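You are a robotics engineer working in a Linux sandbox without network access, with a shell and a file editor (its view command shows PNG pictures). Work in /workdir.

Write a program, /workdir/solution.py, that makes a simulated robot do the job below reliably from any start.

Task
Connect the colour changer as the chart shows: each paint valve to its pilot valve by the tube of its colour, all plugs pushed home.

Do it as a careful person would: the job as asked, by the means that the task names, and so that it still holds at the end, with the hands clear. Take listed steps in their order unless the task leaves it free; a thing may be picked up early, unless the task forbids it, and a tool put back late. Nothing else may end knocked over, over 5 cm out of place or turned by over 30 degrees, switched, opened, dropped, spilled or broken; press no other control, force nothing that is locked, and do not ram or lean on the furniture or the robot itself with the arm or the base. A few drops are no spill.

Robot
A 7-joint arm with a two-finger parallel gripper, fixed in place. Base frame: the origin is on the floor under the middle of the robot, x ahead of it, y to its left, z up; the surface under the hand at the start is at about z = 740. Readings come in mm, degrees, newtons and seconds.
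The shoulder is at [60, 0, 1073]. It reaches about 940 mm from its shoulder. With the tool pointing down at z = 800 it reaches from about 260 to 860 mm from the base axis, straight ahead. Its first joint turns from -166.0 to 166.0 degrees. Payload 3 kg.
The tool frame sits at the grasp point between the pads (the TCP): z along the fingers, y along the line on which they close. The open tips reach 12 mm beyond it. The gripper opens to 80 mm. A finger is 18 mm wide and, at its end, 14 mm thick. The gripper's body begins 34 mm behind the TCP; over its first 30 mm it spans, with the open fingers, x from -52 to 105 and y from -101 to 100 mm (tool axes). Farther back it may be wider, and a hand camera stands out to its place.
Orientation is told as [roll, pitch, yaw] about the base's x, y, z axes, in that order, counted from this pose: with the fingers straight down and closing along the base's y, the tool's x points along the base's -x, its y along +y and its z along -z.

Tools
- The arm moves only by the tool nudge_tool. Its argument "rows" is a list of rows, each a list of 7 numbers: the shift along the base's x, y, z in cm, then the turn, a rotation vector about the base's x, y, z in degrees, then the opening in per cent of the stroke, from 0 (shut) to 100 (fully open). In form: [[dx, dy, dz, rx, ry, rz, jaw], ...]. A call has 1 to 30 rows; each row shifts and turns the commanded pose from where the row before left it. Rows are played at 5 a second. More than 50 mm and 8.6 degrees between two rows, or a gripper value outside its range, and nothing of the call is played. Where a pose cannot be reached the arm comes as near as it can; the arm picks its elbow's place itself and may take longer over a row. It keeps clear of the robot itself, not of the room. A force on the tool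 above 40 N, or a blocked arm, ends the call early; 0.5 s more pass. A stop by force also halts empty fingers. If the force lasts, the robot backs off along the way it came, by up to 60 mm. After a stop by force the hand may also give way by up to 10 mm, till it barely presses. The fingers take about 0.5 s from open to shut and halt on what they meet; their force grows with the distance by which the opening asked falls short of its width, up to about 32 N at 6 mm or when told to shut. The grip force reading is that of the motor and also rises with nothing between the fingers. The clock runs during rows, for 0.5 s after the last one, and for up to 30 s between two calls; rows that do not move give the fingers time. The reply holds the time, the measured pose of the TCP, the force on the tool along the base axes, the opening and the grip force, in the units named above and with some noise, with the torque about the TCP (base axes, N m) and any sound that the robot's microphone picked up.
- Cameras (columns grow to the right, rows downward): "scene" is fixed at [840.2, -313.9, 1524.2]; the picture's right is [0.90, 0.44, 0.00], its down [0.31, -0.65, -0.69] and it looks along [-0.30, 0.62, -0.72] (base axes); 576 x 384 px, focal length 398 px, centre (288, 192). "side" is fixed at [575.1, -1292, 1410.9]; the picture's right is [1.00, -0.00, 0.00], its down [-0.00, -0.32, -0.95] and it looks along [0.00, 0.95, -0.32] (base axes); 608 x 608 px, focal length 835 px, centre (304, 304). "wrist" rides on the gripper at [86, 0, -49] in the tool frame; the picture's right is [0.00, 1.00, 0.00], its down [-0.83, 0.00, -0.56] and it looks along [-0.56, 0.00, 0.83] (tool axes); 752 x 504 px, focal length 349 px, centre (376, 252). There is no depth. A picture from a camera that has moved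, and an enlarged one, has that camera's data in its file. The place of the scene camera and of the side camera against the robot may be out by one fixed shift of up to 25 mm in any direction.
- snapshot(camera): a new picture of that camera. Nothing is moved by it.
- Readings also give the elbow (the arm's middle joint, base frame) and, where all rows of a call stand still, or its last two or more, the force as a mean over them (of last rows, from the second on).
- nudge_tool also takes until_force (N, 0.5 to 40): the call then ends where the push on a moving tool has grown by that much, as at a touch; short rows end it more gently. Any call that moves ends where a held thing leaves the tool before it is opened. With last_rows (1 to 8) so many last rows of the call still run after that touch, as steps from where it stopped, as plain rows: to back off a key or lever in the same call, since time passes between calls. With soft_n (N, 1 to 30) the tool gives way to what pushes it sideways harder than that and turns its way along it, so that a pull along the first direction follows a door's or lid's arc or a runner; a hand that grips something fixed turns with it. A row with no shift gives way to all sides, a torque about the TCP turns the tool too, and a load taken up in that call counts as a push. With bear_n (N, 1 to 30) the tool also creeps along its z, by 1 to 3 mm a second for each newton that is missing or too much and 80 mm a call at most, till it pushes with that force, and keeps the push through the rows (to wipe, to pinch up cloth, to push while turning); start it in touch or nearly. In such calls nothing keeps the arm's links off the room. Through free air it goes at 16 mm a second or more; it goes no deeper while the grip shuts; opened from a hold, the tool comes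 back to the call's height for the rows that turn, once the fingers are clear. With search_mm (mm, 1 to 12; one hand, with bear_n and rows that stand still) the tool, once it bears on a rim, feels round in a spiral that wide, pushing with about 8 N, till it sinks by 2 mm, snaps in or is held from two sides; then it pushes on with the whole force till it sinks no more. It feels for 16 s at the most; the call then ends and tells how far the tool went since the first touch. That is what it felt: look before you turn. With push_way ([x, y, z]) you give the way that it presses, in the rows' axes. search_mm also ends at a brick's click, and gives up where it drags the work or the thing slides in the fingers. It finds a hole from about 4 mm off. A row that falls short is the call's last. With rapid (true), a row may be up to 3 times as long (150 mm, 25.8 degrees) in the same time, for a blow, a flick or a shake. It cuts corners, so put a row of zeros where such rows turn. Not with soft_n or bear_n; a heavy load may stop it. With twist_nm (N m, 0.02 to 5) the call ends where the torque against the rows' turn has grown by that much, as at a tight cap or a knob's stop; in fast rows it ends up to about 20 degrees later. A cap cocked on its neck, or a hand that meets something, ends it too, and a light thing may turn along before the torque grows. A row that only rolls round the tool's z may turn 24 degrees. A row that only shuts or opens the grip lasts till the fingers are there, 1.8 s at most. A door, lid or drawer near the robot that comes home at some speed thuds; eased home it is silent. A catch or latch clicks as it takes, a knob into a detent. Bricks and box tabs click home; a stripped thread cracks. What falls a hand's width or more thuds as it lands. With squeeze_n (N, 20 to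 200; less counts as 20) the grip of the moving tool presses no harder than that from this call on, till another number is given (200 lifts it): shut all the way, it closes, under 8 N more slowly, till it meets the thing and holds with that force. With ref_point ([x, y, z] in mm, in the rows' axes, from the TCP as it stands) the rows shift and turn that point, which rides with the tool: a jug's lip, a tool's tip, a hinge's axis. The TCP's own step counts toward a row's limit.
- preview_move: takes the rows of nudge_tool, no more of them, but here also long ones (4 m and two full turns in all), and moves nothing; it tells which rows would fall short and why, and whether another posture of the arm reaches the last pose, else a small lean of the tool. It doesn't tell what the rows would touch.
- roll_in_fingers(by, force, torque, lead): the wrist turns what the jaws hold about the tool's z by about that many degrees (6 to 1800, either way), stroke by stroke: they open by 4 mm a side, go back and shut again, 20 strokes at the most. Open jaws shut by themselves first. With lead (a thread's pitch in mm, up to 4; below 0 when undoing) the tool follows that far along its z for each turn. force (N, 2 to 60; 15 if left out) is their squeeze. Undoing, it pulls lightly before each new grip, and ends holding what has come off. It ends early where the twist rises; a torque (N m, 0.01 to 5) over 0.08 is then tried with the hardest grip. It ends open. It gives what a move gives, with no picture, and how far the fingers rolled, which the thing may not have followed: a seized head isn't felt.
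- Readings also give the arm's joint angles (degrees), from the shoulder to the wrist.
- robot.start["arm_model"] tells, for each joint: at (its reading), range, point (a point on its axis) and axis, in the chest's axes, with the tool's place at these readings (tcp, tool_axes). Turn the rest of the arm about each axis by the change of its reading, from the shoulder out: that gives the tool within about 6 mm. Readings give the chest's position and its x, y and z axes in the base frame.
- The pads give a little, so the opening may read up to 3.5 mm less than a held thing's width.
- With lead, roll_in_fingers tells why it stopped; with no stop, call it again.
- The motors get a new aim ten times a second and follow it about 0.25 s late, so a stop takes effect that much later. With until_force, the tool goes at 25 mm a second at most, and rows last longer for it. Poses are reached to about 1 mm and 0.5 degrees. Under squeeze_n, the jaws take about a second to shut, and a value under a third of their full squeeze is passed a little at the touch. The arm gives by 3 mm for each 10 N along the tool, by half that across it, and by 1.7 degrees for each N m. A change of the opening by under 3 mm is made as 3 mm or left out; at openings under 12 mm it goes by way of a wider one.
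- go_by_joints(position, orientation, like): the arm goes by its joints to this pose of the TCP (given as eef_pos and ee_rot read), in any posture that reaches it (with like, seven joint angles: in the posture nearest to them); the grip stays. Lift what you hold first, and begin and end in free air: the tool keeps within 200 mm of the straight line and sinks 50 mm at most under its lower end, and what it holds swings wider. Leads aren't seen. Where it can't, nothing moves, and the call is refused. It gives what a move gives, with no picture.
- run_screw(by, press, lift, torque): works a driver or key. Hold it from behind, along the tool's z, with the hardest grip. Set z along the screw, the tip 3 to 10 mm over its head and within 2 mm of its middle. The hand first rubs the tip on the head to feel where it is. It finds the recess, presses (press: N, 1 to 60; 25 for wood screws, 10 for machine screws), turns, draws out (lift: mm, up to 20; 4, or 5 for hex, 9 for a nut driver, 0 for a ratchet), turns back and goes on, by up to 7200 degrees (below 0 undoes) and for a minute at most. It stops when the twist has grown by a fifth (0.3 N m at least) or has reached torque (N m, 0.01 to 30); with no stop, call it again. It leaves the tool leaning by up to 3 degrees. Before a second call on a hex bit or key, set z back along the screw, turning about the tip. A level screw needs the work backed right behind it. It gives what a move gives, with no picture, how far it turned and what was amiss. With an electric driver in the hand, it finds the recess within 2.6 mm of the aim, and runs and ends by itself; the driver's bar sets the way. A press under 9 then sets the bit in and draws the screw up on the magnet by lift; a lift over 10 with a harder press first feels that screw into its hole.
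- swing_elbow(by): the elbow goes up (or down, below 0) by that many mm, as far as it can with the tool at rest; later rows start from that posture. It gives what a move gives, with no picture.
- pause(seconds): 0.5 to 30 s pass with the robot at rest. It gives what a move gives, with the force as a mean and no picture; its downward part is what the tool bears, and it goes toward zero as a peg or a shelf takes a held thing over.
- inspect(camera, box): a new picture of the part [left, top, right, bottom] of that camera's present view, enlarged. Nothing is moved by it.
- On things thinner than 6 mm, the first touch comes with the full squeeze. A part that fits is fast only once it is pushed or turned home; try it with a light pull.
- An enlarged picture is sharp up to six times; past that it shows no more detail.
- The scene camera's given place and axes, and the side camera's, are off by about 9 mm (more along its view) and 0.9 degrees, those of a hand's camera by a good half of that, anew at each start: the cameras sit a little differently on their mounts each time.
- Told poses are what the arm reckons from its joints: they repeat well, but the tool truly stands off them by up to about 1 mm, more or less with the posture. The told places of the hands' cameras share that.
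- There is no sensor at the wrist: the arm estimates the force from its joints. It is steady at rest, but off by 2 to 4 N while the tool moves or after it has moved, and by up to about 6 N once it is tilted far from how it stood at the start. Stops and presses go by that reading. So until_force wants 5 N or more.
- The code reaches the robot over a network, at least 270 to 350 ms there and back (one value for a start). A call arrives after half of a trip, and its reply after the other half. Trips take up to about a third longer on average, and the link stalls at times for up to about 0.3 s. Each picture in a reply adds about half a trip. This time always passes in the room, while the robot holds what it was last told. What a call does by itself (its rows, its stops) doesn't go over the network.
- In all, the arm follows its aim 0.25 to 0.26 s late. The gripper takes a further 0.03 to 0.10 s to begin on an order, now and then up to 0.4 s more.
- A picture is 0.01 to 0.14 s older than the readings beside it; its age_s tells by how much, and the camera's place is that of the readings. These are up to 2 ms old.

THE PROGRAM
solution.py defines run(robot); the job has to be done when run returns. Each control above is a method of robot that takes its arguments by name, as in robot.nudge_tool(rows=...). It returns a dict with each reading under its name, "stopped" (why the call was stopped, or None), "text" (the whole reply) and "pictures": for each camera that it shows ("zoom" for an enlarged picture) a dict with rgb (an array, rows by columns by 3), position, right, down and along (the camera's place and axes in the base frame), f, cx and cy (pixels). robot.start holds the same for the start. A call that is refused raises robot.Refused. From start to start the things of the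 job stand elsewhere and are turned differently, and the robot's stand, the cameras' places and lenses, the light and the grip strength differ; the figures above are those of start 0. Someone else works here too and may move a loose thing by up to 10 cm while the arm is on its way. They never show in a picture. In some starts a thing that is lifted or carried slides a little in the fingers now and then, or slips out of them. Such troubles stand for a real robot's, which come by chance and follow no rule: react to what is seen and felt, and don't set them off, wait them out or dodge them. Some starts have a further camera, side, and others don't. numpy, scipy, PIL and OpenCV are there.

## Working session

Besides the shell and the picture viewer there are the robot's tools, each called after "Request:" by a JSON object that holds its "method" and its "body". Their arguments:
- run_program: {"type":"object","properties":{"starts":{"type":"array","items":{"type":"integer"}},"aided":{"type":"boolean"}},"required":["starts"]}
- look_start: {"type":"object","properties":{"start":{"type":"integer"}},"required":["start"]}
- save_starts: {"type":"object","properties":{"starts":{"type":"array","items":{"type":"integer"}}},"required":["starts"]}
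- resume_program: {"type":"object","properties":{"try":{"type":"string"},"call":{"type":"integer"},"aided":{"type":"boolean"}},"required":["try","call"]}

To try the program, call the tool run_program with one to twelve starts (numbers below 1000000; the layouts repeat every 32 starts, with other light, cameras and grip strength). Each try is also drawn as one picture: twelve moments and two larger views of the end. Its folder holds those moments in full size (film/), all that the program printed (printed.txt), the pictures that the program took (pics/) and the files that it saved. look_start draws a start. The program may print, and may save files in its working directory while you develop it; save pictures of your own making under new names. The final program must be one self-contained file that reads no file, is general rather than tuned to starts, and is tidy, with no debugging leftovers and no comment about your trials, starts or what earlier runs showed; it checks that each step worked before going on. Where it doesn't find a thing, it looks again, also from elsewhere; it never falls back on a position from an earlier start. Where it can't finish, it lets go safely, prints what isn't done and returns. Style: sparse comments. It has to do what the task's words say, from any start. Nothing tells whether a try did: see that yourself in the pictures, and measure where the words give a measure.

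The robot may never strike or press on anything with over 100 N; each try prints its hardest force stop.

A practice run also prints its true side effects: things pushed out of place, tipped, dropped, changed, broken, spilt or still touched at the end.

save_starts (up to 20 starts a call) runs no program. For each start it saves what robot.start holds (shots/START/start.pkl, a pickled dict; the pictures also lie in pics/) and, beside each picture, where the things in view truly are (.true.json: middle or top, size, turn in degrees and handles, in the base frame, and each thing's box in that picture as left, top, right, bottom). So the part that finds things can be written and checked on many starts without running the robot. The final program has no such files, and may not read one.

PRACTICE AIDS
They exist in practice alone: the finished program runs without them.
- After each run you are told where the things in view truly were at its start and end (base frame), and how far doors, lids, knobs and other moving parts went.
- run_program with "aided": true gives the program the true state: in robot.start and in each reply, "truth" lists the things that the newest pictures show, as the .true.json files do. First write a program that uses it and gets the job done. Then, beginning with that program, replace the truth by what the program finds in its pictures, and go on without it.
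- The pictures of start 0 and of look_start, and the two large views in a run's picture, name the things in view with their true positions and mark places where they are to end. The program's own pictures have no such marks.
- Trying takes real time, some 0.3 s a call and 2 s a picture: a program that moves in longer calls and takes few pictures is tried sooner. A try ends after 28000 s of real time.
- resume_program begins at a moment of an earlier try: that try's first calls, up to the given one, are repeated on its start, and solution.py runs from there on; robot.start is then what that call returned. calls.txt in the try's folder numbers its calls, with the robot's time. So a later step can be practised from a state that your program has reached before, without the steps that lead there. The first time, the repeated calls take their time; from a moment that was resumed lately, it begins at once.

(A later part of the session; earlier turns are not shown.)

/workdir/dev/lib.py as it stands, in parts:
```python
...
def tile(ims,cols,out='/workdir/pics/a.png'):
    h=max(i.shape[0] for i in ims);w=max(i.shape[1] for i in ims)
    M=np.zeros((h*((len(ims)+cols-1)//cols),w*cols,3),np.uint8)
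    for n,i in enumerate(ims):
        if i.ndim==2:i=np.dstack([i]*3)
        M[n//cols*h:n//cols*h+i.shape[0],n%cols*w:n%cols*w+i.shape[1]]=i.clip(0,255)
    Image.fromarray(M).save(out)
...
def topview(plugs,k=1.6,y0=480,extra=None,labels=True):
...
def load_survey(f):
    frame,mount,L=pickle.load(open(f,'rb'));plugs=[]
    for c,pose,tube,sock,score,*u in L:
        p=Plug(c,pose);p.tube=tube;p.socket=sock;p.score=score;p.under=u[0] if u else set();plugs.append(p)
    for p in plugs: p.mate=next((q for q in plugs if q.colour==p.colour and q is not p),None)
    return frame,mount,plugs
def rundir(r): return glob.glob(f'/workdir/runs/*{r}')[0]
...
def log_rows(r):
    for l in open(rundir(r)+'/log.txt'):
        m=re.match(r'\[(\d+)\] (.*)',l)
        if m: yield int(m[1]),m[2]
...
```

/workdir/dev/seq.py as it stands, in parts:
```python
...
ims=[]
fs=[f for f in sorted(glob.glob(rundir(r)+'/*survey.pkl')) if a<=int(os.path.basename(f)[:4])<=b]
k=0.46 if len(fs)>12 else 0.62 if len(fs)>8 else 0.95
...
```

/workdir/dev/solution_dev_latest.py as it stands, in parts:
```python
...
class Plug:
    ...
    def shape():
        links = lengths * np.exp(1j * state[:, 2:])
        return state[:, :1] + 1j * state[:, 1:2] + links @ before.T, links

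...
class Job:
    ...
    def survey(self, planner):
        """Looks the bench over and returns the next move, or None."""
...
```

View /workdir/pics/a.png

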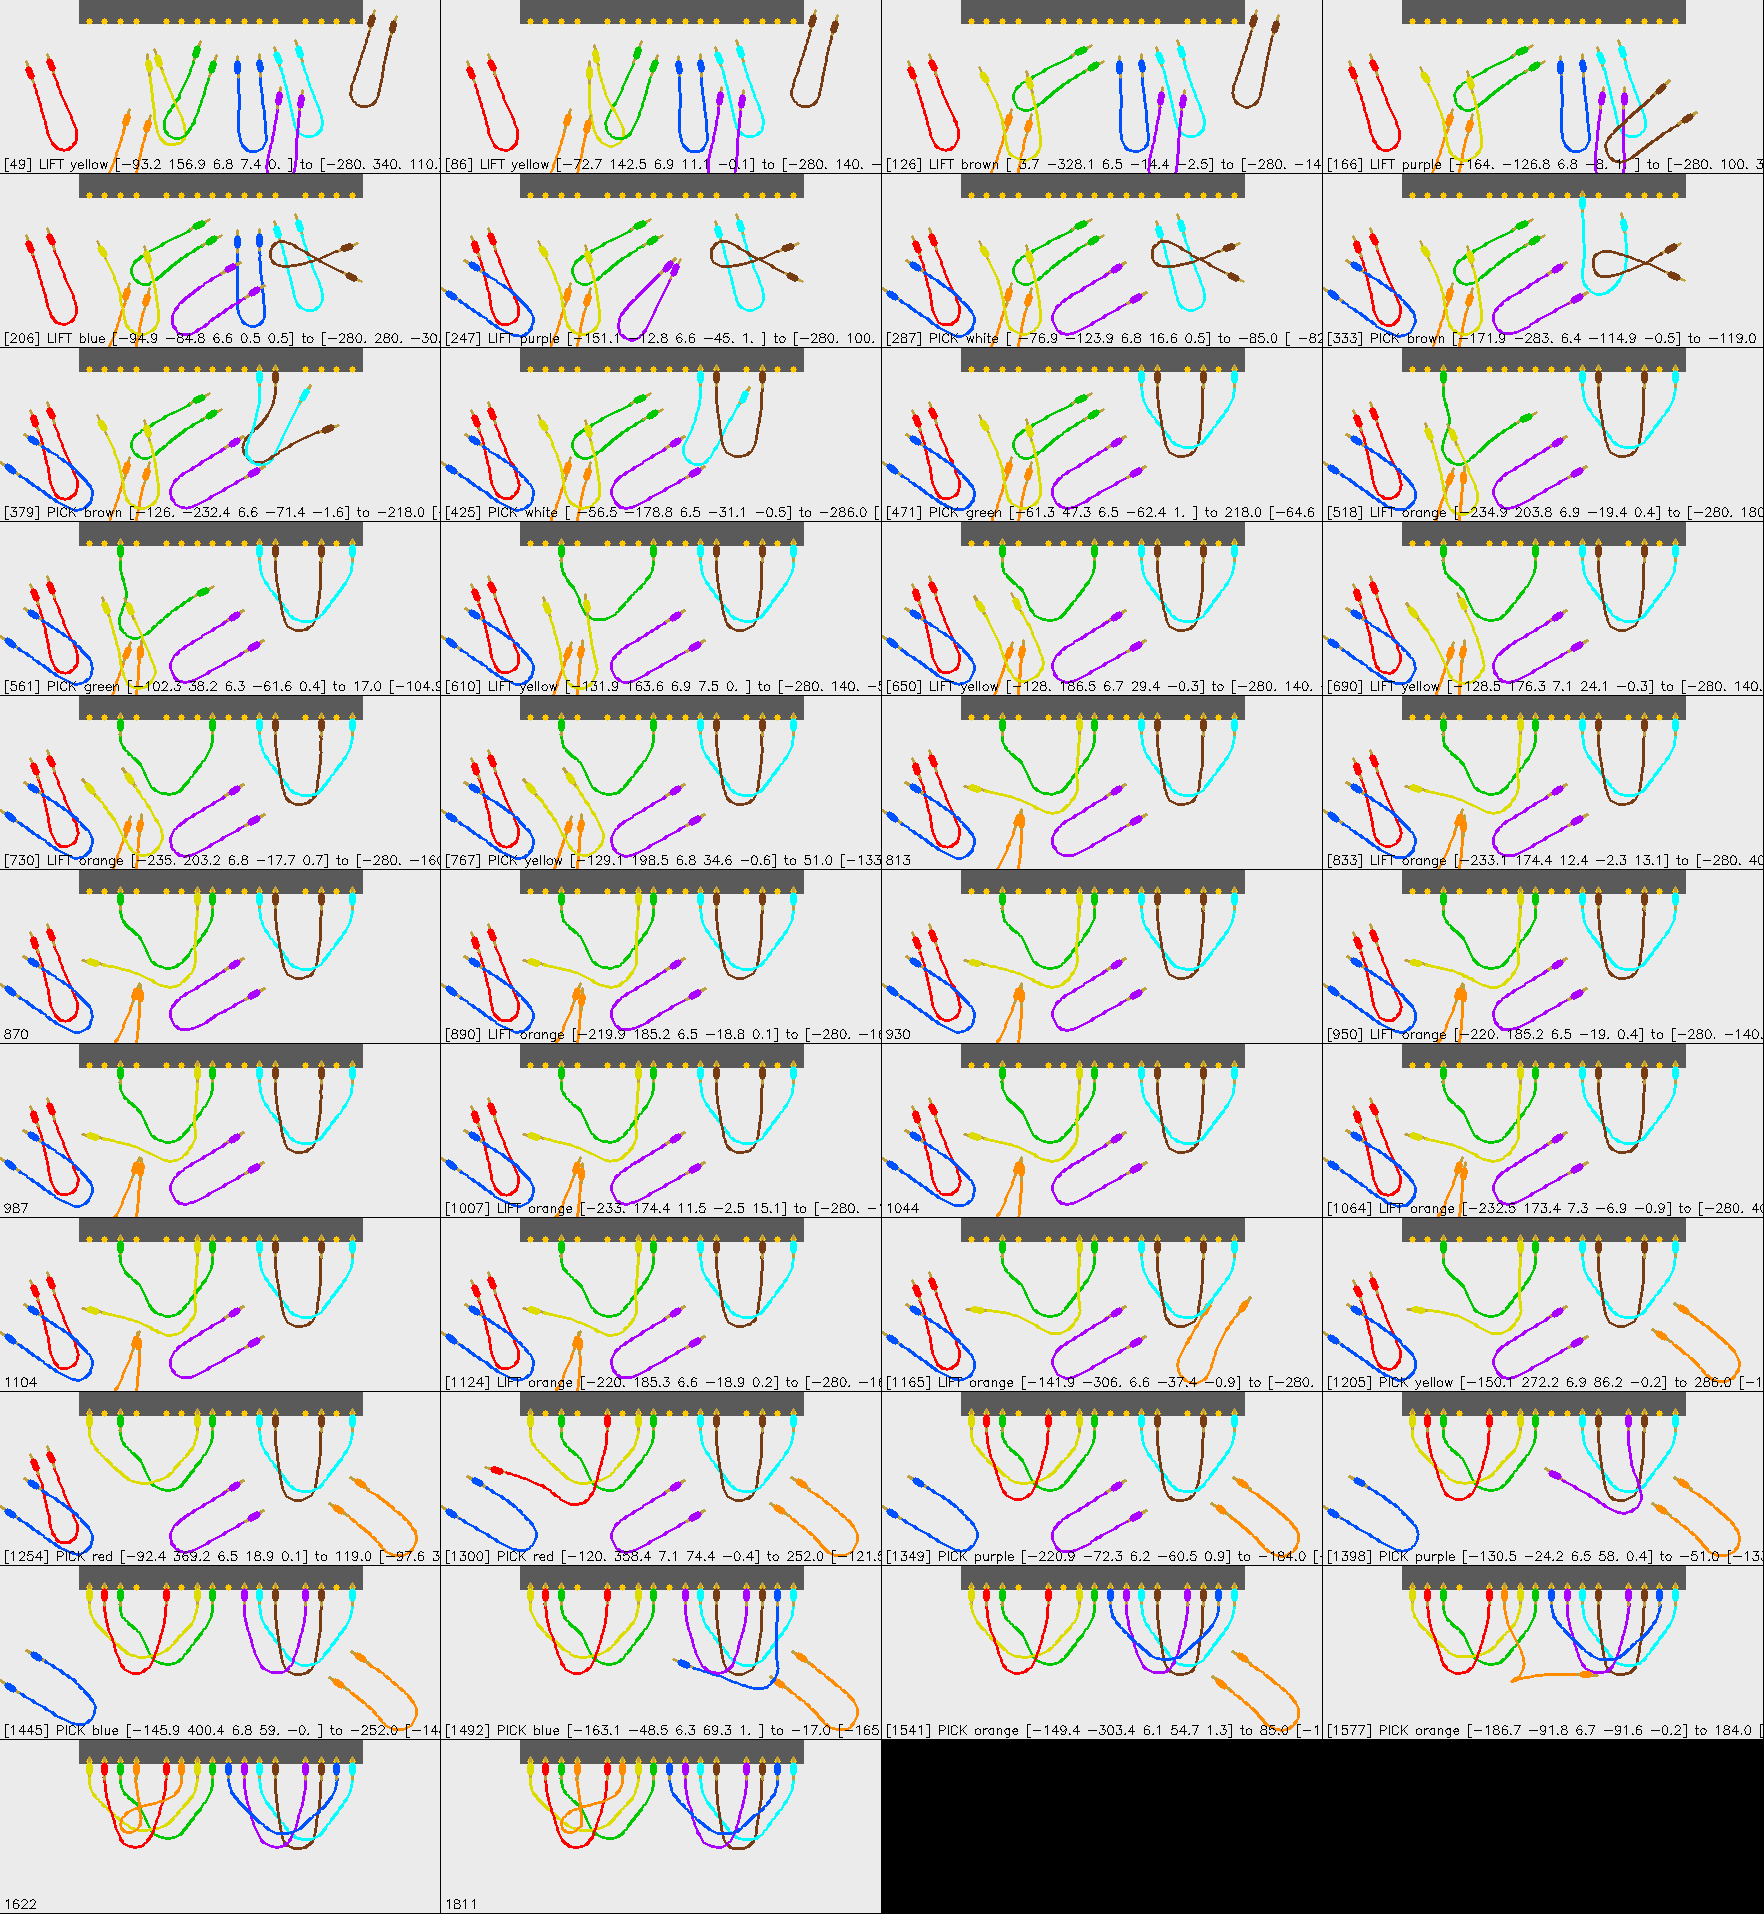

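```bash
cd /workdir/dev && python3 - <<'E'
from lib import *
ims=[]
for r in ('017_start11284','017_start23127'):
    log=list(log_rows(r)); keep=set()
    fs=sorted(glob.glob(rundir(r)+'/*survey.pkl')); ns=[int(os.path.basename(f)[:4]) for f in fs]
    for n,l in log:
        if l.startswith(('LIFT','DRAG')): keep|={ns.index(n),ns.index(n)+1}
    for i in sorted(keep):
        im=topview(load_survey(fs[i])[2],0.38,y0=520,labels=False); im[-1]=0; im[:,-1]=0
        t=[l for n,l in log if n==ns[i] and l.startswith(('LIFT','DRAG','PICK'))]
        cv2.putText(im,f'{ns[i]} '+(' '.join(t[0].split()[:2]) if t else ''),(3,im.shape[0]-4),0,0.42,(0,0,0)); ims.append(im)
tile(ims,5)
E
grep -E "plan|LIFT|DRAG" ../runs/017_start11284/log.txt | sed -E 's/ +/ /g' | cut -c1-210 | head -30
```

```text
[52] plan 30.2 yel286:0.0 yel51:0.0 whi-286:0.0 whi-85:0.0 ora184:1.0 ora85:7.0 gre218:0.8 gre17:0.2 red119:0.4 red252:0.2 blu-252:0.3 blu-17:0.1 pur-184:6.4 pur-51:7.1 bro-119:6.0 bro-218:1.5
[52] LIFT purple [-149.9 -137.4 6.4 -9.9 0.4] to [-280. -140. 30.] [-331.8 -119.4 13. ] 57.63 0.0 True cost 4.4 0.11
[92] plan 23.6 whi-85:1.5 whi-286:0.0 yel286:0.0 yel51:0.0 gre218:0.4 gre17:0.2 blu-252:0.4 blu-17:0.1 bro-119:6.0 bro-218:1.5 pur-51:3.4 pur-184:0.5 ora85:1.0 ora184:7.7 red119:0.4 red252:0.2
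[92] LIFT orange [-194.3 142.9 6.5 -0.3 -0. ] to [-280. 380. 110.] [-376. 127.9 13. ] 65.59 0.0 True cost 4.1 0.14
[136] plan 19.0 whi-286:1.5 whi-85:0.0 yel286:0.0 yel51:0.0 gre218:0.4 gre17:0.2 ora85:0.1 ora184:1.9 red119:0.4 red252:0.2 blu-252:0.3 blu-17:0.1 bro-119:6.0 bro-218:1.5 pur-51:6.0 pur-184:0.5
[136] LIFT brown [ 12.3 -361.3 6.1 -19.1 -2.2] to [-240. -180. 30.] [-158.3 -310.3 13. ] 31.39 0.0 True cost 4.4 0.03
[176] plan 23.3 blu-17:0.0 blu-252:0.0 bro-218:4.5 bro-119:2.9 yel286:0.0 yel51:0.0 gre218:0.4 gre17:0.1 ora85:0.0 ora184:1.9 red119:0.4 red252:0.2 pur-51:0.2 whi-286:6.5 whi-85:0.4 pur-184:0.5
[176] LIFT white [ -51.1 -152.4 6.6 -6.5 0.5] to [-280. 120. 150.] [-217.9 -220.7 13. ] 65.2 0.0 True cost 5.41 0.14
[217] plan 18.5 pur-51:1.8 pur-184:1.4 blu-17:1.5 blu-252:1.9 yel286:1.5 yel51:0.0 gre218:0.3 gre17:0.1 ora85:0.0 ora184:1.9 whi-286:0.1 whi-85:0.7 red119:0.4 red252:0.2 bro-119:6.0 bro-218:0.4
[264] plan 22.5 pur-184:7.1 blu-17:1.1 blu-252:2.4 yel286:1.5 yel51:0.0 red119:1.9 red252:0.2 gre218:0.3 gre17:0.1 whi-286:0.1 whi-85:0.7 ora85:0.1 ora184:0.5 bro-119:6.0 bro-218:0.4
[264] LIFT brown [-156.6 -328. 6.2 -99.3 -0.3] to [-280. -200. 50.] [-157.5 -147.8 13. ] -3.41 0.0 True cost 3.01 0.0
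[304] plan 10.4 pur-184:0.8 blu-17:1.1 blu-252:2.3 yel286:1.5 yel51:0.0 red119:1.9 red252:0.2 gre218:0.3 gre17:0.1 bro-119:0.1 bro-218:0.3 whi-286:0.1 whi-85:0.7 ora85:0.0 ora184:0.5
[353] plan 15.2 blu-17:0.1 blu-252:3.1 yel286:1.6 yel51:0.0 red119:1.9 red252:0.2 gre218:0.3 gre17:0.1 ora85:0.1 ora184:0.5 bro-119:6.2 bro-218:0.3 whi-286:0.1 whi-85:0.7
[353] LIFT brown [ -92.2 -269.9 6. -58.9 -1.1] to [-280. -200. 50.] [-212.2 -133.5 13. ] 26.36 0.0 True cost 2.68 0.02
[393] plan 11.5 yel286:0.0 yel51:0.0 gre218:0.3 gre17:0.3 ora85:0.1 ora184:1.9 red119:0.4 red252:0.2 blu-17:0.0 blu-252:7.2 bro-119:0.1 bro-218:0.3 whi-286:0.1 whi-85:0.7
[393] LIFT blue [-123.7 -33.6 6.1 -5.2 0.8] to [-280. 120. 30.] [-307.8 -33.7 13. ] 68.77 0.0 True cost 5.16 0.15
[433] plan 6.4 blu-252:0.2 blu-17:1.4 yel286:0.0 yel51:0.0 red119:1.9 red252:0.2 gre218:0.3 gre17:0.1 bro-119:0.1 bro-218:0.3 whi-286:0.1 whi-85:0.7 ora85:0.0 ora184:0.5
[482] plan 6.5 blu-17:0.3 yel286:1.6 yel51:0.0 red119:1.9 red252:0.2 gre218:0.3 gre17:0.1 ora85:0.1 ora184:0.5 bro-119:0.1 bro-218:0.3 whi-286:0.1 whi-85:0.7
[528] plan 6.1 yel286:1.6 yel51:0.0 red119:1.9 red252:0.2 gre218:0.3 gre17:0.1 ora85:0.1 ora184:0.5 bro-119:0.1 bro-218:0.3 whi-286:0.1 whi-85:0.7
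[577] plan 4.5 yel51:0.0 red119:1.9 red252:0.2 gre218:0.3 gre17:0.1 ora85:0.1 ora184:0.5 bro-119:0.1 bro-218:0.3 whi-286:0.1 whi-85:0.7
[623] plan 3.7 red119:1.5 red252:0.2 bro-119:0.1 bro-218:0.3 gre218:0.0 gre17:0.1 whi-286:0.1 whi-85:0.7 ora85:0.0 ora184:0.5
[672] plan 5.6 red252:0.6 bro-119:0.0 bro-218:0.3 gre218:0.0 gre17:0.1 whi-286:3.0 whi-85:0.7 ora85:0.1 ora184:0.5
[719] plan 6.7 bro-119:0.1 bro-218:0.3 whi-85:4.1 whi-286:1.4 gre218:0.0 gre17:0.1 ora85:0.1 ora184:0.5
[719] LIFT white [-162.2 237.9 6.7 26.9 0.4] to [-280. 200. -50.] [-287.7 120.7 13. ] -65.55 0.0 True cost 3.98 0.21
[759] plan 1.8 bro-119:0.0 bro-218:0.3 gre218:0.0 gre17:0.1 whi-286:0.0 whi-85:0.6 ora85:0.0 ora184:0.5
[808] plan 1.9 bro-218:0.4 gre218:0.0 gre17:0.1 whi-286:0.0 whi-85:0.6 ora85:0.1 ora184:0.5
[854] plan 1.5 gre218:0.0 gre17:0.1 whi-286:0.0 whi-85:0.6 ora85:0.1 ora184:0.5
[900] plan 1.7 gre17:0.4 whi-286:0.0 whi-85:0.6 ora85:0.0 ora184:0.5
[950] plan 1.3 whi-286:0.0 whi-85:0.6 ora85:0.0 ora184:0.5
[1001] plan 7.6 whi-85:7.0 ora85:0.0 ora184:0.5
```

View /workdir/pics/a.png

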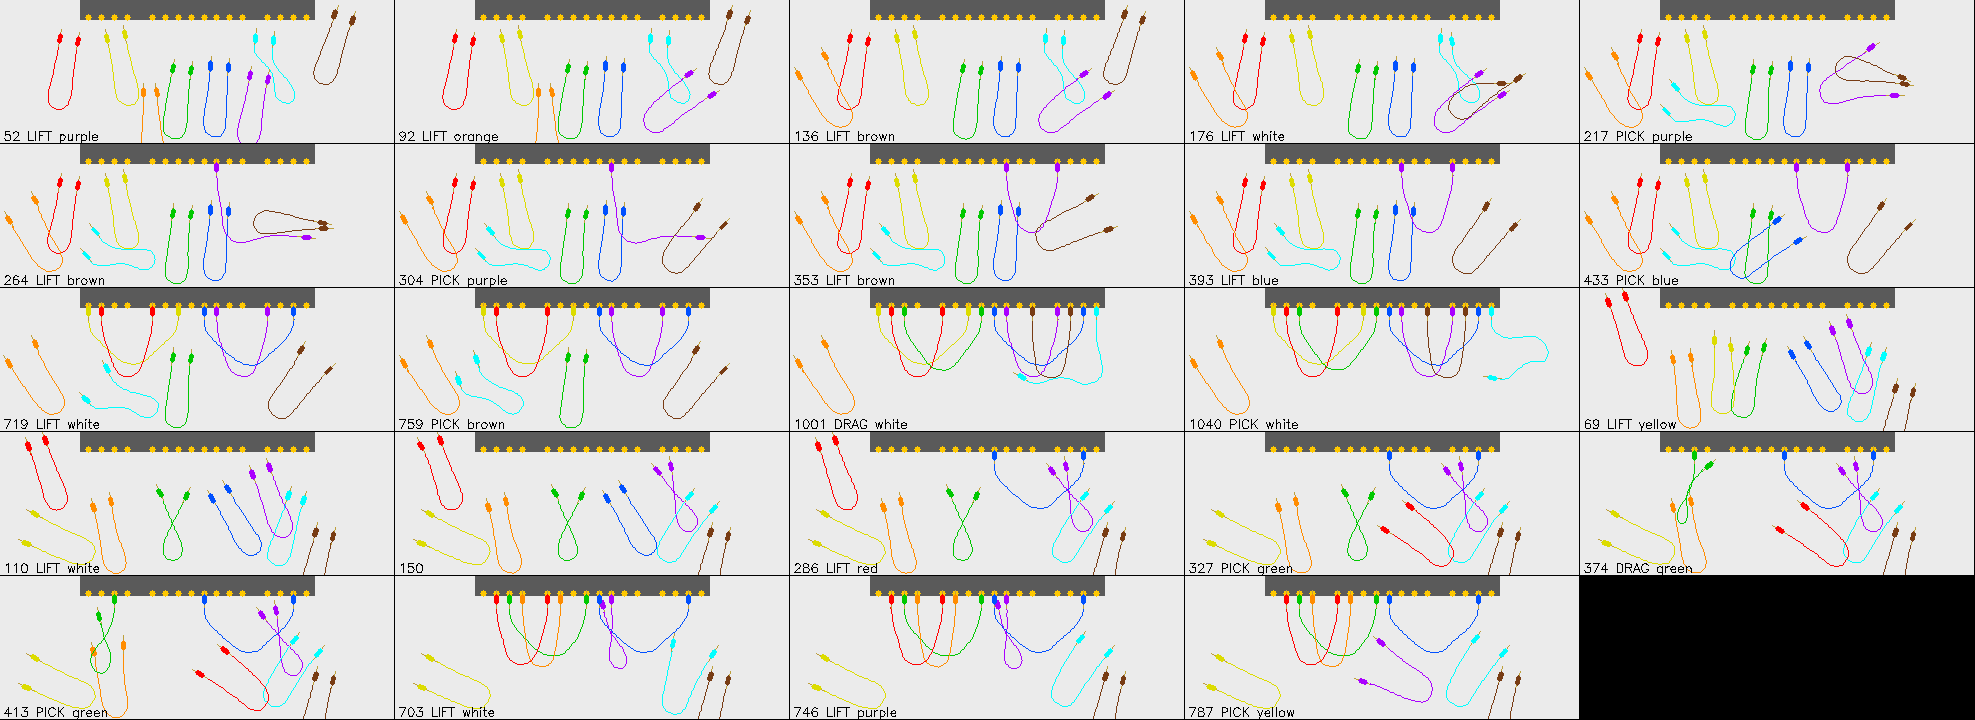

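```bash
cd /workdir/dev && grep -E "plan|LIFT|DRAG|PICK" ../runs/017_start23127/log.txt | sed -E 's/ +/ /g' | cut -c1-200 | head -40; cat t8.py; grep -h -A3 "LIFT" ../runs/01[57]_*/log.txt | grep -E "LIFT|shut" | sed -E 's/ +/ /g' | awk '/LIFT/{l=$0;next}{print l, "=>", $3}' | grep -v False | sed -E 's/.* to \[[^]]*\] //' | sort -t'[' -k2 -n | awk '{print $1,$2,$3,$4,$NF}' | head -30
```

```text
[49] plan 38.4 blu-17:0.1 blu-252:0.1 gre218:6.0 gre17:0.1 ora85:0.3 ora184:0.1 pur-51:6.0 pur-184:0.2 whi-85:6.2 whi-286:0.1 bro-119:0.0 bro-218:0.5 yel286:8.1 yel51:0.7 red252:4.2 red119:7.0
[69] plan 33.2 blu-17:0.1 blu-252:0.1 gre218:6.0 gre17:0.1 ora85:0.3 ora184:0.1 yel286:8.1 yel51:0.7 red252:4.2 red119:1.2 pur-51:6.0 pur-184:0.2 whi-85:6.2 whi-286:0.1 bro-119:0.0 bro-218:0.5
[69] LIFT yellow [-88.1 165.9 6.7 0.7 -0.1] to [-280. 280. 150.] [-275.2 161.4 13. ] 51.68 0.0 True cost 4.07 0.09
[110] plan 19.8 gre218:0.1 gre17:0.0 ora85:0.3 ora184:0.1 red252:4.2 red119:1.2 yel51:0.4 yel286:0.7 blu-17:0.1 blu-252:0.1 pur-51:6.0 pur-184:0.2 whi-85:6.2 whi-286:0.1 bro-119:0.0 bro-218:0.5
[110] LIFT white [-117.8 -238.8 6.7 -17.9 0.9] to [-280. -180. 50.] [-295.2 -197.4 13. ] 55.07 0.0 True cost 3.6 0.1
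[150] plan 18.4 blu-17:0.1 blu-252:0.1 pur-51:2.8 pur-184:0.0 bro-119:0.2 bro-218:0.5 whi-85:0.4 whi-286:0.3 gre218:0.1 gre17:0.0 ora85:0.3 ora184:0.1 yel51:0.4 yel286:0.7 red119:6.0 red252:7.0
[170] plan 11.4 blu-17:0.1 blu-252:0.1 pur-51:2.8 pur-184:0.0 gre218:0.1 gre17:0.0 ora85:0.3 ora184:0.1 yel51:0.4 yel286:0.7 red252:4.0 red119:0.9 bro-119:0.2 bro-218:0.5 whi-85:0.4 whi-286:0.3
[170] PICK blue [-125. -38.5 6.5 30.6 0.1] to -17.0 [-129.7 -41.3 15.7] 30.63 25.0 False cost 0.06 0.06
[219] plan 12.0 blu-252:0.1 pur-51:2.9 pur-184:0.0 bro-119:0.2 bro-218:0.5 whi-85:0.4 whi-286:0.3 gre218:0.2 gre17:0.0 ora85:0.3 ora184:0.1 yel51:0.4 yel286:0.7 red119:6.0 red252:0.2
[239] plan 11.3 blu-252:0.1 pur-51:2.9 pur-184:0.0 gre218:0.2 gre17:0.0 ora85:0.3 ora184:0.1 yel51:0.4 yel286:0.7 red252:4.1 red119:0.9 bro-119:0.2 bro-218:0.5 whi-85:0.4 whi-286:0.3
[239] PICK blue [-72.5 -97.2 6.5 -28.7 0.7] to -252.0 [-77.4 -94.6 15.7] -28.68 25.0 False cost 0.06 0.06
[286] plan 10.4 pur-51:2.0 pur-184:0.0 gre218:0.1 gre17:0.0 ora85:0.3 ora184:0.1 red252:4.2 red119:1.2 yel51:0.3 yel286:0.7 bro-119:0.2 bro-218:0.5 whi-85:0.2 whi-286:0.3
[286] LIFT red [ 27.9 399.2 6.9 19.4 -0.5] to [-280. -180. -30.] [-147.3 351.9 13. ] -47.13 0.0 True cost 4.1 0.19
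[327] plan 6.0 gre218:0.1 gre17:0.0 ora85:0.3 ora184:0.1 red252:0.2 red119:0.6 pur-51:2.0 pur-184:0.0 yel51:0.4 yel286:0.7 bro-119:0.2 bro-218:0.5 whi-85:0.2 whi-286:0.3
[327] PICK green [-118.3 29. 7. -25.9 2.2] to 218.0 [-123.2 31.4 15.7] -25.89 25.0 False cost 0.15 0.15
[374] plan 12.8 gre17:7.0 ora85:0.3 ora184:0.1 red252:0.3 red119:0.6 pur-51:2.0 pur-184:0.0 yel51:0.4 yel286:0.7 bro-119:0.2 bro-218:0.5 whi-85:0.2 whi-286:0.3
[374] DRAG green [-38.2 181.1 6.9 -47.5 -3.3] to [-170.5 148.6 1. ] [-130.5 238.6 40.2] 1.0 0.0 True cost 5.34 0.06
[413] plan 7.8 gre17:0.6 ora85:1.7 ora184:0.1 red252:0.2 red119:0.6 pur-51:2.0 pur-184:0.0 yel51:0.4 yel286:0.7 bro-119:0.2 bro-218:0.5 whi-85:0.1 whi-286:0.3
[413] PICK green [-55.9 258.9 10.6 13.5 -16.1] to 17.0 [-58.6 258.3 20.9] 13.52 8.87 False cost 0.63 0.63
[459] plan 5.8 ora85:0.1 ora184:0.2 red252:0.2 red119:0.7 pur-51:2.0 pur-184:0.0 yel51:0.5 yel286:0.7 bro-119:0.2 bro-218:0.5 whi-85:0.2 whi-286:0.3
[459] PICK orange [-132.4 195.9 6.8 0.6 -0.1] to 85.0 [-137.9 195.8 15.7] 0.63 25.0 False cost 0.15 0.15
[506] plan 5.7 ora184:0.4 red252:0.2 red119:0.6 pur-51:2.0 pur-184:0.0 yel51:0.4 yel286:0.7 bro-119:0.2 bro-218:0.5 whi-85:0.2 whi-286:0.3
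[506] PICK orange [-145.6 271.5 7.1 70.5 -1.5] to 184.0 [-147.4 266.3 15.7] 70.48 25.0 False cost 0.36 0.36
[559] plan 5.2 red252:0.2 red119:0.6 pur-51:2.0 pur-184:0.0 yel51:0.4 yel286:0.7 bro-119:0.2 bro-218:0.5 whi-85:0.2 whi-286:0.3
[559] PICK red [-208.4 -6.7 7.1 58.5 0.3] to 252.0 [-211.3 -11.4 15.7] 58.52 25.0 False cost 0.22 0.22
[608] plan 4.8 red119:0.4 pur-51:2.0 pur-184:0.0 yel51:0.5 yel286:0.7 bro-119:0.2 bro-218:0.5 whi-85:0.2 whi-286:0.3
[608] PICK red [-139.7 -3.4 6.5 -71.5 0.2] to 119.0 [-141.8 1.7 15.7] -61.49 25.0 False cost 0.43 0.43
[654] plan 4.3 pur-51:2.0 pur-184:0.0 yel51:0.4 yel286:0.7 bro-119:0.2 bro-218:0.5 whi-85:0.2 whi-286:0.3
[654] PICK purple [ -40. -206.2 7.6 8.4 5.9] to -51.0 [ -46.1 -207.1 16.3] 8.43 29.0 False cost 0.49 0.49
[703] plan 15.7 pur-184:7.0 yel51:0.4 yel286:0.7 whi-85:6.0 whi-286:1.1 bro-119:0.0 bro-218:0.5
[703] LIFT white [-126.8 -212.4 6.8 -9.3 0.7] to [-280. -180. 50.] [-308.4 -199.5 13. ] 61.55 0.0 True cost 3.01 0.12
[746] plan 9.6 pur-184:7.0 yel51:0.4 yel286:0.7 bro-119:0.2 bro-218:0.5 whi-85:0.5 whi-286:0.3
[746] LIFT purple [-13. -51. 39.8 0. 0. ] to [-237.6 43.4 60. ] [-23. -51. 48.] 0 25.0 False cost 7.77 0
[787] plan 3.3 yel51:0.4 yel286:0.7 bro-119:0.2 bro-218:0.5 whi-85:0.5 whi-286:0.3 pur-184:0.2 pur-51:0.5
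[787] PICK yellow [-166.1 427.8 7. 61.5 -4.2] to 51.0 [-168.4 423.6 16.6] 61.48 20.81 False cost 0.38 0.38
[845] plan 2.8 yel286:0.6 bro-119:0.2 bro-218:0.5 whi-85:0.5 whi-286:0.3 pur-184:0.2 pur-51:0.5
[845] PICK yellow [-207.5 288.5 6.7 99.3 -0.4] to 286.0 [-206.6 283.1 15.7] 99.31 25.0 False cost 0.63 0.63
[895] plan 2.1 bro-119:0.2 bro-218:0.5 whi-85:0.5 whi-286:0.3 pur-184:0.2 pur-51:0.5
[895] PICK brown [-213.5 -310. 6.4 -13.5 0.1] to -119.0 [-218.8 -308.7 15.7] -13.46 25.0 False cost 0.2 0.2
[944] plan 3.2 bro-218:0.6 whi-85:1.5 whi-286:0.3 pur-184:0.2 pur-51:0.5
# planner rollouts on the model
import lib
from lib import *
lib.LOG=lambda *a:0
ims=[]
for r,idx in [(a.split(':')[0],int(a.split(':')[1])) for a in sys.argv[1:]]:
    f=sorted(glob.glob(rundir(r)+'/*survey.pkl'))[idx]
    frame,mount,plugs=load_survey(f);plugs=[p for p in plugs if p.mate]
    if r[:3]<'015':
        S=[Sight(p,frame,mount) for p in survey_pics(r,int(os.path.basename(f)[:4]),18 if r[:3]=='014' else 8)]
        for p in plugs: p.under=p.mate.under=p.under.union(lying_across(S,p,plugs))
    print({p.colour:p.under for p in plugs if p.under})
    P=Planner(fake_arm(r,frame),SOCK);out=[]
    for n in range(26):
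        t=time.time();m=P.choose(plugs)
        if m is None: break
        p=m.plug;ch=chain_of(p);P.tried.append(m)
        if m.socket:
            j=[0,1,2];way=[(*m.grasp.pos[:2],p.pose[3]),*m.way,(-18.5,m.socket,0)]
            new=laid(p,slide(ch,j,anchored(p),ride(ch[j],[way]))[0],m.socket)
        else:
            new=m.after
            def ex(im,Q):
                cv2.arrowedLine(im,Q(m.way[0]),Q(m.way[-1]),(0,0,0),2);cv2.polylines(im,[np.array([Q(q) for q in chain_of(new[0])])],False,(255,0,255),1)
            ims.append(topview(plugs,.45,extra=ex,labels=False));cv2.putText(ims[-1],r,(3,160),0,.4,(0,0,0))
        plugs=[q for q in plugs if q.colour!=p.colour]+list(new)
        out.append(f"{p.colour[:3]}>{m.socket or ('LIFT' if len(m.way)>2 else 'DRAG')}({m.cost:.1f},{time.time()-t:.0f}s)")
    print(r,sum(p.socket is None for p in plugs),' '.join(out))
if ims: tile(ims,4)
[-397.9 207.8 13. ] 0.0
[-397.5 207.6 13. ] 0.0
[-397.4 238.3 13. ] 0.0
[-395.2 235.5 13. ] 0.0
[-383.1 194.5 13. ] 0.0
[-379. 246.4 13. ] 0.0
[-376. 127.9 13. ] 2.8
[-375.5 406.1 13. ] 3.2
[-370.7 267.9 13. ] 3.0
[-359.4 244.7 13. ] 2.9
[-345.6 -134.2 13. ] 2.6
[-331.8 -119.4 13. ] 3.0
[-325.3 183.9 13. ] 2.9
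[-321. -181.9 13. ] 3.1
[-317.1 -180.2 13. ] 2.9
[-312.5 216.9 13. ] 3.1
[-308.4 -199.5 13. ] 2.8
[-307.8 -33.7 13. ] 3.1
[-305.9 -212.8 13. ] 2.6
[-305.4 81.6 13. ] 2.9
[-297.4 150.6 13. ] 2.3
[-295.9 -196.5 13. ] 3.0
[-295.7 172.3 13. ] 2.3
[-295.2 -197.4 13. ] 3.0
[-293.8 151.5 13. ] 2.3
[-289.5 -122.6 13. ] 2.9
[-287.7 120.7 13. ] 2.8
[-286.1 209.9 13. ] 2.7
[-283.3 -104.3 13. ] 3.1
[-283. -104. 13.] 61.87 2.9
```

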